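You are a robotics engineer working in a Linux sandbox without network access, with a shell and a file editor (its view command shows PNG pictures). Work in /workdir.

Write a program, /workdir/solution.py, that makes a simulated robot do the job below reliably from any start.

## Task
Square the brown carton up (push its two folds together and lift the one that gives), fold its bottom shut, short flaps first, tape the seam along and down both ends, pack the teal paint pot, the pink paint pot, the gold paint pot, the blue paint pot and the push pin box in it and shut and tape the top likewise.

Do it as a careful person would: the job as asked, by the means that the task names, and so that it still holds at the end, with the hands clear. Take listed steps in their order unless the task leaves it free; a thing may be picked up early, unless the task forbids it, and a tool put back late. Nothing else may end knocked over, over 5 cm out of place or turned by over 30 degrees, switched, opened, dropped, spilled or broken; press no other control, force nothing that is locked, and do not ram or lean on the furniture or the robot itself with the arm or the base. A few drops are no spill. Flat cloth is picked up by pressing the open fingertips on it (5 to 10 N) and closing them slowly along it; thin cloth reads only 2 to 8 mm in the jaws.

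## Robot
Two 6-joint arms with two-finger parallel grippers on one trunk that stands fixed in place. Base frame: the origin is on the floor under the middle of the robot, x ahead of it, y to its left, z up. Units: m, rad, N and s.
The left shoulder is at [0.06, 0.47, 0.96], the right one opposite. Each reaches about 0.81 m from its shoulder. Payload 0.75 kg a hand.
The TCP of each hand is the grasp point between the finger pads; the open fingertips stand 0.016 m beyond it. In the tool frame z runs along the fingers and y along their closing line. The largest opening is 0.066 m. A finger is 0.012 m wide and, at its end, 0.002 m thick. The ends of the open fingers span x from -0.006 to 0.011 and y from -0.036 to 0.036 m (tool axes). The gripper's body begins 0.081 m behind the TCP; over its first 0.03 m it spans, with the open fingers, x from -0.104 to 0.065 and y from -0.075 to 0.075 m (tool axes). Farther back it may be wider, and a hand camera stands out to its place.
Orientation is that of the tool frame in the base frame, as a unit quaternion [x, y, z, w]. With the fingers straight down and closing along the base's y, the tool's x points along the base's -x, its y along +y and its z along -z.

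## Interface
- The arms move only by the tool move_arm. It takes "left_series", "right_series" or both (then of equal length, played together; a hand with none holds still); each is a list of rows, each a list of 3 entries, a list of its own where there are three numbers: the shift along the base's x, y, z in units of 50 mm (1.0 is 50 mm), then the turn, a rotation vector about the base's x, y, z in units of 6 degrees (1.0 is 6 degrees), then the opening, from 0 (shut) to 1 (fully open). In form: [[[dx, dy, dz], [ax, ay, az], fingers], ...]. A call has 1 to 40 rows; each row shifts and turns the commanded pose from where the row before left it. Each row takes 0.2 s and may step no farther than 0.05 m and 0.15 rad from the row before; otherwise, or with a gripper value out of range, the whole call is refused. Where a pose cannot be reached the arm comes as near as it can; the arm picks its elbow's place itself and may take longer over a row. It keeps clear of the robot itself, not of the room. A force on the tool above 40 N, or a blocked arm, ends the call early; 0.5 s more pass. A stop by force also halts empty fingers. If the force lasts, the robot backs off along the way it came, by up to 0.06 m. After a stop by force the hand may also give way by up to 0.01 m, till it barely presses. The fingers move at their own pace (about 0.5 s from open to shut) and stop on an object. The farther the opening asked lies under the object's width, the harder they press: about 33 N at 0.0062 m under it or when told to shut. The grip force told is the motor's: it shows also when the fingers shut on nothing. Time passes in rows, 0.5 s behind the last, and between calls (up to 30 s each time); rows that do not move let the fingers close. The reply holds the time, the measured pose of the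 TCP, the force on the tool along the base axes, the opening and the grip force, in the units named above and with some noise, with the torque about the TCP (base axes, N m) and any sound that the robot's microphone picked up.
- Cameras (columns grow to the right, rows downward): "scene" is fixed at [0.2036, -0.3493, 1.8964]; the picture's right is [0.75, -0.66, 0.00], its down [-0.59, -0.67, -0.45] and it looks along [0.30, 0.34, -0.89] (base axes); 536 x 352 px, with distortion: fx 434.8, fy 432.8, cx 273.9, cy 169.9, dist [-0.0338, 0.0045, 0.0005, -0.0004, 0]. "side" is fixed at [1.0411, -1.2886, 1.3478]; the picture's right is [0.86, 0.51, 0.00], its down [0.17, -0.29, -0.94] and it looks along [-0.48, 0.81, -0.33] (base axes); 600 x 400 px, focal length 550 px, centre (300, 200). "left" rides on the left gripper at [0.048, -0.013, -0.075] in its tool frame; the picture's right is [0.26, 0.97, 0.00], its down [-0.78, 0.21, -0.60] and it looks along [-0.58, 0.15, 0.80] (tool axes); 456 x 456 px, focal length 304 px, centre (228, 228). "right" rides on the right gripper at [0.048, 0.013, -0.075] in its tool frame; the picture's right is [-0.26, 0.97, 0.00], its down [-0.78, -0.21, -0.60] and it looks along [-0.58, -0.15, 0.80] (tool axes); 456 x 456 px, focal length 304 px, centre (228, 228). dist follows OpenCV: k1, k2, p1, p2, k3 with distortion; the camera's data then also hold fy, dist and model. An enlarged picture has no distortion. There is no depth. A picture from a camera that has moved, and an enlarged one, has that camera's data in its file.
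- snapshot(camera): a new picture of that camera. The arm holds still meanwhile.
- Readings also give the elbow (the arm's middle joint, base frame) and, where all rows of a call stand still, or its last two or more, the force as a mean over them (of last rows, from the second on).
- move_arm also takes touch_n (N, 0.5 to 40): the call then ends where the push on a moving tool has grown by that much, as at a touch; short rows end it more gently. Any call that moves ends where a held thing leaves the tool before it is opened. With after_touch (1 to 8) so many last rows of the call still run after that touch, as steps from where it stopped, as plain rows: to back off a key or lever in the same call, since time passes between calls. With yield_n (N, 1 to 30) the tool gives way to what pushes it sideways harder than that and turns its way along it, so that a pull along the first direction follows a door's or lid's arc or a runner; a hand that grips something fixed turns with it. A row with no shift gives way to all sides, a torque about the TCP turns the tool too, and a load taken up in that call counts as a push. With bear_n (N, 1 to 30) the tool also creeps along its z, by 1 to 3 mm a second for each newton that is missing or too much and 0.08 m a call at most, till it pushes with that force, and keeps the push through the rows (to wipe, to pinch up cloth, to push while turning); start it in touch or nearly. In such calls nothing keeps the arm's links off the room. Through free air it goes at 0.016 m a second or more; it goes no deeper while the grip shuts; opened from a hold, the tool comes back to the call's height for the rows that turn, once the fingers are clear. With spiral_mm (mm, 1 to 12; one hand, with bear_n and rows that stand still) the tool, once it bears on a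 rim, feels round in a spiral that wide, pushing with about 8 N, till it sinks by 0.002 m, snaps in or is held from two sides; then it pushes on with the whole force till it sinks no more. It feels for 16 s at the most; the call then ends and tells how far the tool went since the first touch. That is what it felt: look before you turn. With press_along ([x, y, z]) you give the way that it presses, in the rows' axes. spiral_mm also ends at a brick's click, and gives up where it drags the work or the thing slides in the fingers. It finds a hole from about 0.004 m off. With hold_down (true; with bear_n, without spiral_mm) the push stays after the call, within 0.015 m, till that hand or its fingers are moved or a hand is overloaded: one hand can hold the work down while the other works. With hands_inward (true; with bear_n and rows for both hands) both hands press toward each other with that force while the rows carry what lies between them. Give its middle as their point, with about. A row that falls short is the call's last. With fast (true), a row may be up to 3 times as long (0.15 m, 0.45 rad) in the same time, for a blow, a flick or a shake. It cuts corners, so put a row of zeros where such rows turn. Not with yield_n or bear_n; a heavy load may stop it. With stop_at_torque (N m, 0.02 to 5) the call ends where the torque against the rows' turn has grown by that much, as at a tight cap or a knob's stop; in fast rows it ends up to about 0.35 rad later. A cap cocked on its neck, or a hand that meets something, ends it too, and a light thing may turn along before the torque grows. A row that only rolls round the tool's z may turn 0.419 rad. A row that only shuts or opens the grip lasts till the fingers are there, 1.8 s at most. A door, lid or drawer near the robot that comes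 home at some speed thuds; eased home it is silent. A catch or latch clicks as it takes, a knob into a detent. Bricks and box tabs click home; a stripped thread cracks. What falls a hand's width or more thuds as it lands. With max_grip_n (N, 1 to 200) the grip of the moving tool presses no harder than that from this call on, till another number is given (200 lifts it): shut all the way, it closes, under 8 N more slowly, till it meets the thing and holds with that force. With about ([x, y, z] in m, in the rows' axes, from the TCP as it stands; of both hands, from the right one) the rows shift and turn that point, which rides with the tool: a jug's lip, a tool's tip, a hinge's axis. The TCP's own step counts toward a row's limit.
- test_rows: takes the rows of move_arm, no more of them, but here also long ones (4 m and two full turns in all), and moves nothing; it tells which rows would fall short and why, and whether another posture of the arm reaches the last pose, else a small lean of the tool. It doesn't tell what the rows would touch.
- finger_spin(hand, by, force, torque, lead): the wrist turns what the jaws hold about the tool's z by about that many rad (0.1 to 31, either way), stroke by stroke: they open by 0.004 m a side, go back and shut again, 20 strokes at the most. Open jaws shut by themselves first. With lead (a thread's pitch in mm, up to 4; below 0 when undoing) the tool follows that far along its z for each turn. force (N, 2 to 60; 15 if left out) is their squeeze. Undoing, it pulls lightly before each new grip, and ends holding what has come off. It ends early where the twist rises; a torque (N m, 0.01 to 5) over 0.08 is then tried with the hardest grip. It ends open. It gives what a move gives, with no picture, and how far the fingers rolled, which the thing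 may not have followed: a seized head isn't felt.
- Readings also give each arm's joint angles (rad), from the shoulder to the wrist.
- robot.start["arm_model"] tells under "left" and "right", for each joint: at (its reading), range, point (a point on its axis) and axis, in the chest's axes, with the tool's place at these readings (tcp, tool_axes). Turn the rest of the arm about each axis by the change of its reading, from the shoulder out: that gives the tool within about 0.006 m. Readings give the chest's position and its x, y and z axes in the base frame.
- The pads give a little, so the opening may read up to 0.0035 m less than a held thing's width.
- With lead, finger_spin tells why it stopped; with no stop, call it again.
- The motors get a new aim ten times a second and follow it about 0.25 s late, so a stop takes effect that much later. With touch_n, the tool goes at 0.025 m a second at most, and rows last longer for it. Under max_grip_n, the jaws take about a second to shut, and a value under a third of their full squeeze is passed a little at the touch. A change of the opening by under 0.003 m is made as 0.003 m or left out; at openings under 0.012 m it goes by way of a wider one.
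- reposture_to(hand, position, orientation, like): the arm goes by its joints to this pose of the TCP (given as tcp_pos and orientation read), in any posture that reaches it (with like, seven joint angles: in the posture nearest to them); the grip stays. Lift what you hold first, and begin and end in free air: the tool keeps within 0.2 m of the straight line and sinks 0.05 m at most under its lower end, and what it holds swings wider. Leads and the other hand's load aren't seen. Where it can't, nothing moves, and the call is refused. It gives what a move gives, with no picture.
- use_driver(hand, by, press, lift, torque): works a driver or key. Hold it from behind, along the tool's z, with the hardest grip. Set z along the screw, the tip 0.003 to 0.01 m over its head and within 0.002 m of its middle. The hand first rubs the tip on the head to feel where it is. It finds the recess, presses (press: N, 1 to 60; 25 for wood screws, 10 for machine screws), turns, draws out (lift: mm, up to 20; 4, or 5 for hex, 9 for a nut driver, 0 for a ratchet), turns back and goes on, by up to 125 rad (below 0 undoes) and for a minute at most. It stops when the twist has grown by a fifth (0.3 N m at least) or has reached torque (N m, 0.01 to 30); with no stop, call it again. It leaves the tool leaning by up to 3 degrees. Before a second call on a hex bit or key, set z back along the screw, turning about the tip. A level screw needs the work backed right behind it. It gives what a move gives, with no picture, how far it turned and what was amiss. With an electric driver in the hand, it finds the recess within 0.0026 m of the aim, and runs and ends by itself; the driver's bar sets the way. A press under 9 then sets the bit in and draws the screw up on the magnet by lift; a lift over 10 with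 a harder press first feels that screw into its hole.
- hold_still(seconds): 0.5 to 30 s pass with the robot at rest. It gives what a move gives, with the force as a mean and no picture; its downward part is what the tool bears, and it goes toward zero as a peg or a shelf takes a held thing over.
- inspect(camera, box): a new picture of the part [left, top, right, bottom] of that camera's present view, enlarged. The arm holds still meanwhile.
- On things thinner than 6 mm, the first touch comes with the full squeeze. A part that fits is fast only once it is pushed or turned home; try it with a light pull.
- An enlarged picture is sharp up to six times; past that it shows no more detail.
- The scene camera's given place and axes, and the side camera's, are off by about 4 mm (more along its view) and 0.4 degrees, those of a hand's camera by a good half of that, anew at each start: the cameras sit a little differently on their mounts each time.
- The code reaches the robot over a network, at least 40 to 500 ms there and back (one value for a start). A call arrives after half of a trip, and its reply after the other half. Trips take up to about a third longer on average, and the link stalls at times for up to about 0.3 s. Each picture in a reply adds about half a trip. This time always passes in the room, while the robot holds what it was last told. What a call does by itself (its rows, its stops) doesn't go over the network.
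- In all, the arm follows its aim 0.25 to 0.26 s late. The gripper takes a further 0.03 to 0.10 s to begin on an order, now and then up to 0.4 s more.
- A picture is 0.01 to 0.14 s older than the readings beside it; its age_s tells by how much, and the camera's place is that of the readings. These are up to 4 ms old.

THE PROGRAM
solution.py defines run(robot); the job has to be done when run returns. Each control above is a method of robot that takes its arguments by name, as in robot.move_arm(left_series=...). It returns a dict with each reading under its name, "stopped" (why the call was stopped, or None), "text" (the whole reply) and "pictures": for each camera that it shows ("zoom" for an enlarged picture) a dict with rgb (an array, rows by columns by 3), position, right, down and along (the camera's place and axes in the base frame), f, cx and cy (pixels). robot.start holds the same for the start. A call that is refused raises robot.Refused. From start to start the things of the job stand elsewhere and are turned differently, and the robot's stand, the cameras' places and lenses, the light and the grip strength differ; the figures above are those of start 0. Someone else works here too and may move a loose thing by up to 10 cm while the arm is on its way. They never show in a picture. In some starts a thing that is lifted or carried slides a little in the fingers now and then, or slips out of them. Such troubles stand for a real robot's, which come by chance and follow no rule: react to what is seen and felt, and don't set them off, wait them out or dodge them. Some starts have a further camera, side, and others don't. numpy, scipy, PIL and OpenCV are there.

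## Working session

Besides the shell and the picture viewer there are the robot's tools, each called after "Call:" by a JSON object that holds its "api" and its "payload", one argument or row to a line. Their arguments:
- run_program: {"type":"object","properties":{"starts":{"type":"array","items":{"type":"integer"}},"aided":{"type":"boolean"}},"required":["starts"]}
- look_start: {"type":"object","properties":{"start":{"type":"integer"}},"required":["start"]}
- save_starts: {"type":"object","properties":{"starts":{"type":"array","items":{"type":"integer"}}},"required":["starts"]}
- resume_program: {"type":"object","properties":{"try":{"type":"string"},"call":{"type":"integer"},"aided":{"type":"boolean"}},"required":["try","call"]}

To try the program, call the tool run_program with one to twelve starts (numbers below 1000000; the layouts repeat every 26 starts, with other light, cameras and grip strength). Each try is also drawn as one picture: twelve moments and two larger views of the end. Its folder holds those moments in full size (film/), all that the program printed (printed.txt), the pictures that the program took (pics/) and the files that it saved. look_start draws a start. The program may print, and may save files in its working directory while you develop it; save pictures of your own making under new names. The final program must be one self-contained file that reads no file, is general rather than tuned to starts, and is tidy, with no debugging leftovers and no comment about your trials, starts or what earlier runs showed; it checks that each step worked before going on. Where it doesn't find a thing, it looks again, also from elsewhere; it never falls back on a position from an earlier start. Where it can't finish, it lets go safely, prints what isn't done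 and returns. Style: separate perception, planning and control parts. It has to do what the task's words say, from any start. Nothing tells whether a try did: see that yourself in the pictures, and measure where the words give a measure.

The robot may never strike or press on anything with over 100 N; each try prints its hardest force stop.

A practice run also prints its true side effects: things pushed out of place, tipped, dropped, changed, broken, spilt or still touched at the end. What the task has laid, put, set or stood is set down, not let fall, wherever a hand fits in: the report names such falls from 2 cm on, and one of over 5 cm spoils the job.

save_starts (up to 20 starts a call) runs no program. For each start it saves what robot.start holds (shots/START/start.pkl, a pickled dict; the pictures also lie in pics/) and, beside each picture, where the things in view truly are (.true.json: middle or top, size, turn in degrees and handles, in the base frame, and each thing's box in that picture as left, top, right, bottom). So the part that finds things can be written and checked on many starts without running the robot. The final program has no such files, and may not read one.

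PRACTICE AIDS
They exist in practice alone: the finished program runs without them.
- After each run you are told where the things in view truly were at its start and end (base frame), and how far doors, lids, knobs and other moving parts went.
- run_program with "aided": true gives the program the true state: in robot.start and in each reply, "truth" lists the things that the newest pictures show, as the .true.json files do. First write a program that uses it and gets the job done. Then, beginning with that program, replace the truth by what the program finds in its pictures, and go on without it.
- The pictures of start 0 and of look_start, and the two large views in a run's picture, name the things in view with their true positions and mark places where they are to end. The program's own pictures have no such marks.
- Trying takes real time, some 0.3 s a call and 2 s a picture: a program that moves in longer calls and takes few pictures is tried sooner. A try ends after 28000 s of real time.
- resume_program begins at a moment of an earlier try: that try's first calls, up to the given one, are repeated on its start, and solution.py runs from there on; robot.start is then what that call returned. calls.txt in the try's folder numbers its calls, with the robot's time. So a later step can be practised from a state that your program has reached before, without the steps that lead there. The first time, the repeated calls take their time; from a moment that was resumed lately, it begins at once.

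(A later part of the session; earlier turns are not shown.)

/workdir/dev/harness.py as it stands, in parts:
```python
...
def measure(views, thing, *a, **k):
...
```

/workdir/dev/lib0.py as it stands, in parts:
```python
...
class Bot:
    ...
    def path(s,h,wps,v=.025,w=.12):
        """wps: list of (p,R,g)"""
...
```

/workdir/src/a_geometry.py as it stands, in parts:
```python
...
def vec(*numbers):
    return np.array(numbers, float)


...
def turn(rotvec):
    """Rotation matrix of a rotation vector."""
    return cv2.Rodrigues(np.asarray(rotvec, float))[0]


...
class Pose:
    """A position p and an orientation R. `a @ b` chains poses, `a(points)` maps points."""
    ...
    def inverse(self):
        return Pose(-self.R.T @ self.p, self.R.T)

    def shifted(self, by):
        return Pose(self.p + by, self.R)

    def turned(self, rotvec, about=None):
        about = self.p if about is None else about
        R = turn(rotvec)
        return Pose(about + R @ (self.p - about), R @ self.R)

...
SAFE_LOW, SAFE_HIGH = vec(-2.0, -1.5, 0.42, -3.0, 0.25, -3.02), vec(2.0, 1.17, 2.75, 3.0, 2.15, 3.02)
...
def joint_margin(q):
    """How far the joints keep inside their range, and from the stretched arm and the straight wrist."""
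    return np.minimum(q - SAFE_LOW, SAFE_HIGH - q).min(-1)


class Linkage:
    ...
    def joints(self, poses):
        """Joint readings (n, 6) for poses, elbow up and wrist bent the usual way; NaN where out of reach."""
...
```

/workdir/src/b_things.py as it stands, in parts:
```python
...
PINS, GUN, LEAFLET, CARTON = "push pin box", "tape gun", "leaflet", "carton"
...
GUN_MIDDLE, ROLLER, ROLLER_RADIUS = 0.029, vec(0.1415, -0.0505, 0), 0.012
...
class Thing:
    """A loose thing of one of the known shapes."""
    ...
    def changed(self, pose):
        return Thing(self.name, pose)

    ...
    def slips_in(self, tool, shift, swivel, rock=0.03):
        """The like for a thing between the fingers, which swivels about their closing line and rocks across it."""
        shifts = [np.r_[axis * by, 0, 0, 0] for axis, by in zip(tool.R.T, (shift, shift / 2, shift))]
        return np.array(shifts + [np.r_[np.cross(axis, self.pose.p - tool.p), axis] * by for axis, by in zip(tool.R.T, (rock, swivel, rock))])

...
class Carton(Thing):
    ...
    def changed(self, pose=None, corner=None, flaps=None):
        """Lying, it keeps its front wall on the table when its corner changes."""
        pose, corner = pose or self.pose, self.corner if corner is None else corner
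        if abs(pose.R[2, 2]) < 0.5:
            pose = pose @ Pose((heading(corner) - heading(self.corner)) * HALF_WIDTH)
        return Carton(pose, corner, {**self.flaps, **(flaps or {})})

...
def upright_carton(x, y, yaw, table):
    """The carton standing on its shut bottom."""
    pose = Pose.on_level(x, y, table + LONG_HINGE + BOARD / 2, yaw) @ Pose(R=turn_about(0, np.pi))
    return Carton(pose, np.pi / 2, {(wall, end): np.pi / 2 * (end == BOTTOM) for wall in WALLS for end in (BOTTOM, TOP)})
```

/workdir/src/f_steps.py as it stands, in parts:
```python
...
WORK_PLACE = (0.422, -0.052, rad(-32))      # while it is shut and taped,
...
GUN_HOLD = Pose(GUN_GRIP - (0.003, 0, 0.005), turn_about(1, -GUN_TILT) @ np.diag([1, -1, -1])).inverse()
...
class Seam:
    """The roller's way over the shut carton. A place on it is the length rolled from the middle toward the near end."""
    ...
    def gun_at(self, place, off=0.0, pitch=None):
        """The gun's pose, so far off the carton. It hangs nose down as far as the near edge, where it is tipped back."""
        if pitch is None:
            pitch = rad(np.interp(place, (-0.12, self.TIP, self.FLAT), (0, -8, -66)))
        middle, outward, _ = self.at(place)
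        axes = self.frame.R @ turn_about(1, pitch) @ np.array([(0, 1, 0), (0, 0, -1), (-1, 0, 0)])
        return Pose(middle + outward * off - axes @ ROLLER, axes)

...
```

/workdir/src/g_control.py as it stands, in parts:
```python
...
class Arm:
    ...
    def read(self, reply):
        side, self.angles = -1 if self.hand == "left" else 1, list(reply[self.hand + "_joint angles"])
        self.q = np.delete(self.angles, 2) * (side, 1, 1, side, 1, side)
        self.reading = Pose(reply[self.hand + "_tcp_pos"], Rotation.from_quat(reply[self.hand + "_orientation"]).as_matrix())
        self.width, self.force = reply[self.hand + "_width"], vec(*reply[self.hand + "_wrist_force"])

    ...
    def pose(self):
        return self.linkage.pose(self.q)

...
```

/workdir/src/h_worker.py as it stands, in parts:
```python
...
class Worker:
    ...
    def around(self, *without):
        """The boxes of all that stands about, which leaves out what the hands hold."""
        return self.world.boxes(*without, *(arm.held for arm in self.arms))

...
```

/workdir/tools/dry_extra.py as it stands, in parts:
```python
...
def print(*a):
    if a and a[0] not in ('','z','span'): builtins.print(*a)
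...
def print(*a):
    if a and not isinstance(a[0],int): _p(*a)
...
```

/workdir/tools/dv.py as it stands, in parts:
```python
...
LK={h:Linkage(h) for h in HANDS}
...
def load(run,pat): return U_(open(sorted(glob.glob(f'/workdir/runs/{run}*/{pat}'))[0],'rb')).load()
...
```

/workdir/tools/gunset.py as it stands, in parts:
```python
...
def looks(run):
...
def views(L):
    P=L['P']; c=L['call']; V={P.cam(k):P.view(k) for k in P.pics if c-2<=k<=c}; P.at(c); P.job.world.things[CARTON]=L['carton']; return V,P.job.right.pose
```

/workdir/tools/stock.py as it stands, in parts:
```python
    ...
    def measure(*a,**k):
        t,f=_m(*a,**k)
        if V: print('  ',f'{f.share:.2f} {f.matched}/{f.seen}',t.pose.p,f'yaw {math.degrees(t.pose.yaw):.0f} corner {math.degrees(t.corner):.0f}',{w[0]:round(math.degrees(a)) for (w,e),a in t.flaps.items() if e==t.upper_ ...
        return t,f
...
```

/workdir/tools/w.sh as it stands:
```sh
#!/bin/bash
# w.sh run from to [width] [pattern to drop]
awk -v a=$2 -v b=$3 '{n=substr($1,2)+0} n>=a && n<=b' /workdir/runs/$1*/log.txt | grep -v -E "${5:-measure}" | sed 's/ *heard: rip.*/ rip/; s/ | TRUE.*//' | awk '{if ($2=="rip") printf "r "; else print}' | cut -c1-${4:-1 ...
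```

```bash
cd /workdir; cat > tools/gunfit.py <<'E'
exec(open('/workdir/tools/gunset.py').read())
def dataset():
    if os.path.exists('/tmp/gunset.pkl'): return pickle.load(open('/tmp/gunset.pkl','rb'))
    D=[]
    for d in sorted(glob.glob('runs/138*')):
        run=d[5:]
        if not glob.glob(d+'/cp_bottom*'): continue
        for i,L in enumerate(looks(run)):
            if L['kind']>3 or ('65' in run and i>14) or (('53' in run or '59' in run) and i>9): continue
            V,tool=views(L); V.pop('right')
            for v in V.values(): v.rgb=np.float16(v.rgb)
            D.append(dict(run=run[9:],call=L['call'],kind=L['kind'],V=V,tool=tool,true=L['true'],around=L['P'].job.around(GUN),frame=Seam(L['carton']).frame))
    pickle.dump(D,open('/tmp/gunset.pkl','wb')); return D
def score(est,kinds=(0,1,2,3),n=2,verbose=False):
    D=dataset(); t0=time.time(); rng=np.random.default_rng(1); E={k:[] for k in kinds}
    for L in D:
        if L['kind'] not in kinds: continue
        V={k:copy.copy(v) for k,v in L['V'].items()}
        for v in V.values(): v.rgb=np.float32(v.rgb)
        tool=L['tool']; true=tool@L['true']
        for i in range(n):
            p=tool@GUN_HOLD if L['kind']==0 and i==0 else true.turned(tool.R@(rng.normal(0,.03),rng.choice([-1,1])*rng.uniform(.05,.18),rng.normal(0,.03)),tool.p).shifted(rng.normal(0,.003,3))
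            g,info=est(V,Thing(GUN,p),L['around'],tool)
            e=(L['frame'].inverse()(g.pose(ROLLER))-L['frame'].inverse()(true(ROLLER)))*1e3; E[L['kind']].append(e)
            if verbose and abs(e[1])>verbose: print('   ',L['run'],L['call'],L['kind'],e.round(),info)
    for k,e in E.items():
        e=np.array(e); print(k,len(e),'lat mean %.1f rms %.1f max %.0f >7: %d'%(e[:,1].mean(),np.sqrt((e[:,1]**2).mean()),np.abs(e[:,1]).max(),(np.abs(e[:,1])>7).sum()),'| x %.1f±%.1f z %.1f±%.1f'%(e[:,0].mean(),e[:,0].std(),e[:,2].mean(),e[:,2].std()))
    print('  time',round(time.time()-t0))
def multi(sw=(0,.12,-.12,.24,-.24),pri=(.007,.08,.06),cams=('left','zoom'),wob=None,key=lambda f:f.matched,again=0):
    def est(V,g,A,tool):
        vs=[V[c] for c in cams if c in V] or [V['zoom']]
        if wob and 'left' in V: V['left'].wobble=wob
        G=[g.changed(g.pose.turned(tool.R[:,1]*s,tool.p)) for s in sw]
        t,f=max((measure(vs,x,A,x.slips_in(tool,*pri)) for x in G),key=lambda r:key(r[1]))
        for _ in range(again): t,f=measure(vs,t,A,t.slips_in(tool,*pri))
        return t,f'{f.share:.2f} {f.matched}/{f.seen}'
    return est
E
cat > /tmp/p.py <<'E'
exec(open('tools/gunfit.py').read())
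print('old'); score(multi(key=lambda f:f.share),verbose=7)
E
cat > /tmp/q.py <<'E'
exec(open('tools/gunfit.py').read())
print('matched, wobble .015'); score(multi(wob=.015),(0,1),verbose=7)
print('scene'); score(multi(cams=('zoom',)),(0,1),verbose=9)
print('left'); score(multi(cams=('left',)),(0,1),verbose=9)
E
export OMP_NUM_THREADS=1; python3 -c "
exec(open('tools/gunfit.py').read()); print(len(dataset()))"; python3 /tmp/p.py > /tmp/p.out & python3 /tmp/q.py; wait; cat /tmp/p.out
```

```text
85
matched, wobble .015
    53 273 0 [-5. 10.  2.] 0.49 63/134
    53 273 0 [-3.  9.  2.] 0.60 75/133
    65 744 0 [3. 7. 3.] 0.53 69/138
0 46 lat mean 0.3 rms 3.5 max 10 >7: 3 | x 0.1±3.3 z 0.4±2.1
1 44 lat mean -0.9 rms 3.1 max 7 >7: 0 | x -3.1±3.5 z 1.3±2.0
  time 29
scene
    53 273 0 [-1. 14. -0.] 0.62 30/58
    53 273 0 [ 4. 12. -4.] 0.49 23/53
    59 376 1 [ -2. -35.   2.] 0.24 8/29
    59 586 1 [11. 32.  1.] 0.12 1/8
    62 958 1 [16. 12. -6.] 0.50 3/6
    65 370 1 [ -3. -14.   5.] 0.21 11/49
    65 581 1 [ 8. 90. 14.] 0.27 6/24
    65 793 1 [18. 89. 10.] 0.38 8/25
0 46 lat mean 1.9 rms 4.5 max 14 >7: 6 | x 0.5±3.0 z 0.4±3.2
1 44 lat mean 3.2 rms 20.8 max 90 >7: 12 | x -0.3±6.7 z 0.6±3.6
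  time 15
left
    53 273 0 [-5. 29.  1.] 0.36 26/74
    53 460 0 [-3. 15.  0.] 0.34 27/90
    55 542 1 [ -7. -13.   4.] 0.46 53/103
    57 877 0 [ 1. 20.  0.] 0.37 27/79
    60 316 0 [-7. 28.  3.] 0.35 27/79
    60 896 0 [-6. 23.  5.] 0.38 27/70
    65 321 0 [ 2. 14.  2.] 0.42 31/81
    65 530 0 [ 5. 13.  2.] 0.49 34/80
0 46 lat mean 3.2 rms 9.2 max 29 >7: 11 | x -0.2±4.9 z 0.0±2.3
1 44 lat mean -1.7 rms 3.7 max 13 >7: 1 | x -3.3±4.2 z 1.2±2.5
  time 17
old
    53 273 0 [-5. 10.  2.] 0.47 61/136
    53 273 0 [-4.  8.  4.] 0.57 69/132
    55 423 3 [  3. -10.   0.] 0.82 63/77
    55 542 1 [-3. -7. -2.] 0.40 67/162
    57 877 0 [13. -7. -4.] 0.49 72/145
    59 418 2 [ 3. -8.  3.] 0.77 100/136
    59 628 2 [ 5. -8.  7.] 0.77 102/140
    65 428 3 [ -2.   9. -12.] 0.57 63/123
0 46 lat mean 0.4 rms 3.7 max 10 >7: 3 | x 0.2±3.7 z 0.3±1.9
1 44 lat mean -1.3 rms 3.3 max 7 >7: 1 | x -2.4±3.2 z 0.7±1.7
2 40 lat mean -1.8 rms 3.4 max 8 >7: 2 | x 0.8±3.4 z 1.2±3.4
3 40 lat mean -1.4 rms 3.3 max 10 >7: 2 | x 0.3±3.6 z 1.0±4.7
  time 41
```

```bash
cd /workdir; tools/w.sh 138_start57 868 949 125 'measure|redness|drive|set_roller' | cut -c1-112 | tail -32; cat > /tmp/p.py <<'E'
exec(open('tools/dv.py').read())
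seam=Seam(upright_carton(*WORK_PLACE,.74)); lk=LK['right']
for sw in (-50,-42,-34,-26,-18,-10):
    hold=Pose(vec(-.06,-.02,-.02),turn(np.radians((4,sw,0)))@np.diag([1.,-1,-1])).inverse(); out=f'{sw}'
    for pl in (Seam.START,-.12,Seam.CAUGHT,0,Seam.TIP,Seam.TIP+.008,Seam.FLAT,Seam.WALL,Seam.END):
        q=lk.joints([seam.gun_at(pl)@hold.inverse()])[0]; m=np.minimum(q-SAFE_LOW,SAFE_HIGH-q); out+=f' | {joint_margin(q):.2f} j{m.argmin()}'
    print(out)
E
python3 /tmp/p.py; grep -n "SAFE_LOW\|def joint_margin" -A1 src/a_geometry.py
```

```text
#872 gun taken 19.2 | hold -59.6 -19.9 -20.1 rot 2.3 -42.0 -0.9 EST -57.0 -18.5 -20.8 rot 2.4 -42.0 0.0
#872 > tape_stroke 
#877 gun seen None | hold -59.9 -16.5 -20.5 rot 4.1 -41.4 -0.3 EST -61.1 -19.5 -22.0 rot 2.4 -41.0 0.3
#887      tape 132 -3 -65 19 | T -132 4 -65 psi -1 C 422 -54 150 sw -0.7/-0.7 grip -15/14
#889      tape 130 -1 -65 19 | T -133 1 -64 psi -1 C 422 -54 150 sw -0.2/-0.3 grip -15/14
#891      tape 106 -0 -59 20 | T -122 5 -62 psi -4 C 422 -54 150 sw -1.4/-0.7 grip -17/16
r #893      tape 114 0 -43 20 | T -122 8 -44 psi -3 C 422 -54 150 sw -1.4/-0.3 grip -15/15
r #895      tape 117 1 -29 21 | T -122 3 -30 psi -2 C 422 -54 150 sw -0.8/-0.4 grip -17/16
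r #897      tape 118 1 -14 21 | T -121 4 -16 psi -2 C 422 -54 150 sw -0.6/-0.2 grip -16/16
#899      tape 120 -0 -7 22 | T -121 4 -9 psi -2 C 422 -54 150 sw -0.6/-0.5 grip -16/15
#901      tape 134 1 1 19 | T -121 -11 1 psi 1 C 422 -54 150 sw 2.2/0.1 grip -17/15
#903      tape 134 -0 -5 19 | T -135 -2 -7 psi -2 C 422 -54 150 sw 1.2/-0.3 grip -15/15
#905      tape 126 -0 8 19 | T -129 -2 6 psi -2 C 422 -54 150 sw 1.2/-0.3 grip -15/15
#907      tape 114 1 18 19 | T -116 -5 16 psi -2 C 422 -54 150 sw 1.2/-0.1 grip -16/16
#909      tape 104 1 18 19 | T -106 -4 15 psi -3 C 422 -54 150 sw 1.3/-0.2 grip -16/15
#911      tape 95 0 19 19 | T -97 -4 16 psi -3 C 422 -54 150 sw 1.3/-0.4 grip -16/16
#913      tape 88 -1 18 19 | T -89 -3 15 psi -3 C 422 -54 150 sw 1.4/-0.4 grip -15/15
r #915      tape 91 4 14 19 | T -87 0 12 psi -3 C 422 -54 150 sw 0.4/0.6 grip -16/16
r #917      tape 71 -0 12 19 | T -73 -0 11 psi -4 C 422 -54 150 sw 0.4/-0.3 grip -15/14
r #919      tape 56 -1 12 19 | T -58 0 11 psi -5 C 422 -54 150 sw 0.5/-0.4 grip -14/14
#921      tape 52 -1 11 19 | T -54 2 11 psi -5 C 422 -54 150 sw 0.6/-0.3 grip -14/14
r #928 gun seen None | hold -61.0 -14.2 -21.4 rot 8.2 -35.8 -3.6 EST -62.0 -21.9 -21.7 rot 3.3 -34.8 -0.1
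#935      tape 49 -1 17 19 | T -52 1 15 psi -5 C 422 -54 150 sw 0.5/-0.4 grip -14/14
#937      tape 49 2 19 19 | T -52 -6 17 psi -5 C 422 -54 150 sw 1.3/0.1 grip -16/16
#939      tape 50 2 14 19 | T -51 0 12 psi -5 C 422 -54 150 sw 0.4/0.1 grip -15/15
r #941      tape 31 -2 11 19 | T -34 1 12 psi -5 C 422 -54 150 sw 0.3/-0.5 grip -13/13
#943      tape 16 -1 11 19 | T -19 -0 11 psi -6 C 422 -54 150 sw 0.2/-0.3 grip -14/14
r #945      tape -1 -1 11 19 | T -0 -0 11 psi -6 C 422 -54 150 sw 0.4/-0.4 grip -15/14
r #947      tape -15 -1 12 19 | T 12 0 12 psi -7 C 422 -54 150 sw 0.4/-0.1 grip -15/13
#948 trouble with taping the seam: the right arm cannot follow that way
#948 > back_off 
-50 | 0.51 j4 | 0.67 j2 | 0.58 j4 | 0.53 j4 | 0.56 j4 | 0.51 j0 | 0.29 j1 | 0.24 j1 | 0.16 j1
-42 | 0.32 j4 | 0.48 j4 | 0.36 j4 | 0.31 j4 | 0.34 j4 | 0.52 j0 | 0.33 j0 | 0.31 j0 | 0.25 j1
-34 | 0.19 j4 | 0.30 j4 | 0.16 j4 | 0.08 j4 | 0.13 j4 | 0.53 j0 | 0.34 j0 | 0.32 j0 | 0.31 j1
-26 | 0.15 j4 | 0.19 j4 | 0.01 j4 | -0.12 j4 | -0.03 j4 | 0.50 j4 | 0.36 j0 | 0.34 j0 | 0.34 j0
-18 | 0.23 j4 | 0.19 j4 | 0.02 j4 | -0.08 j4 | -0.02 j4 | 0.46 j4 | 0.39 j0 | 0.37 j0 | 0.37 j0
-10 | 0.38 j4 | 0.28 j4 | 0.18 j4 | 0.11 j5 | 0.16 j4 | 0.49 j4 | 0.43 j0 | 0.40 j0 | 0.40 j1
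178:SAFE_LOW, SAFE_HIGH = vec(-2.0, -1.5, 0.42, -3.0, 0.25, -3.02), vec(2.0, 1.17, 2.75, 3.0, 2.15, 3.02)
179-FULL_OPENING = 0.066
--
205:def joint_margin(q):
206-    """How far the joints keep inside their range, and from the stretched arm and the straight wrist."""
207:    return np.minimum(q - SAFE_LOW, SAFE_HIGH - q).min(-1)
208-
```

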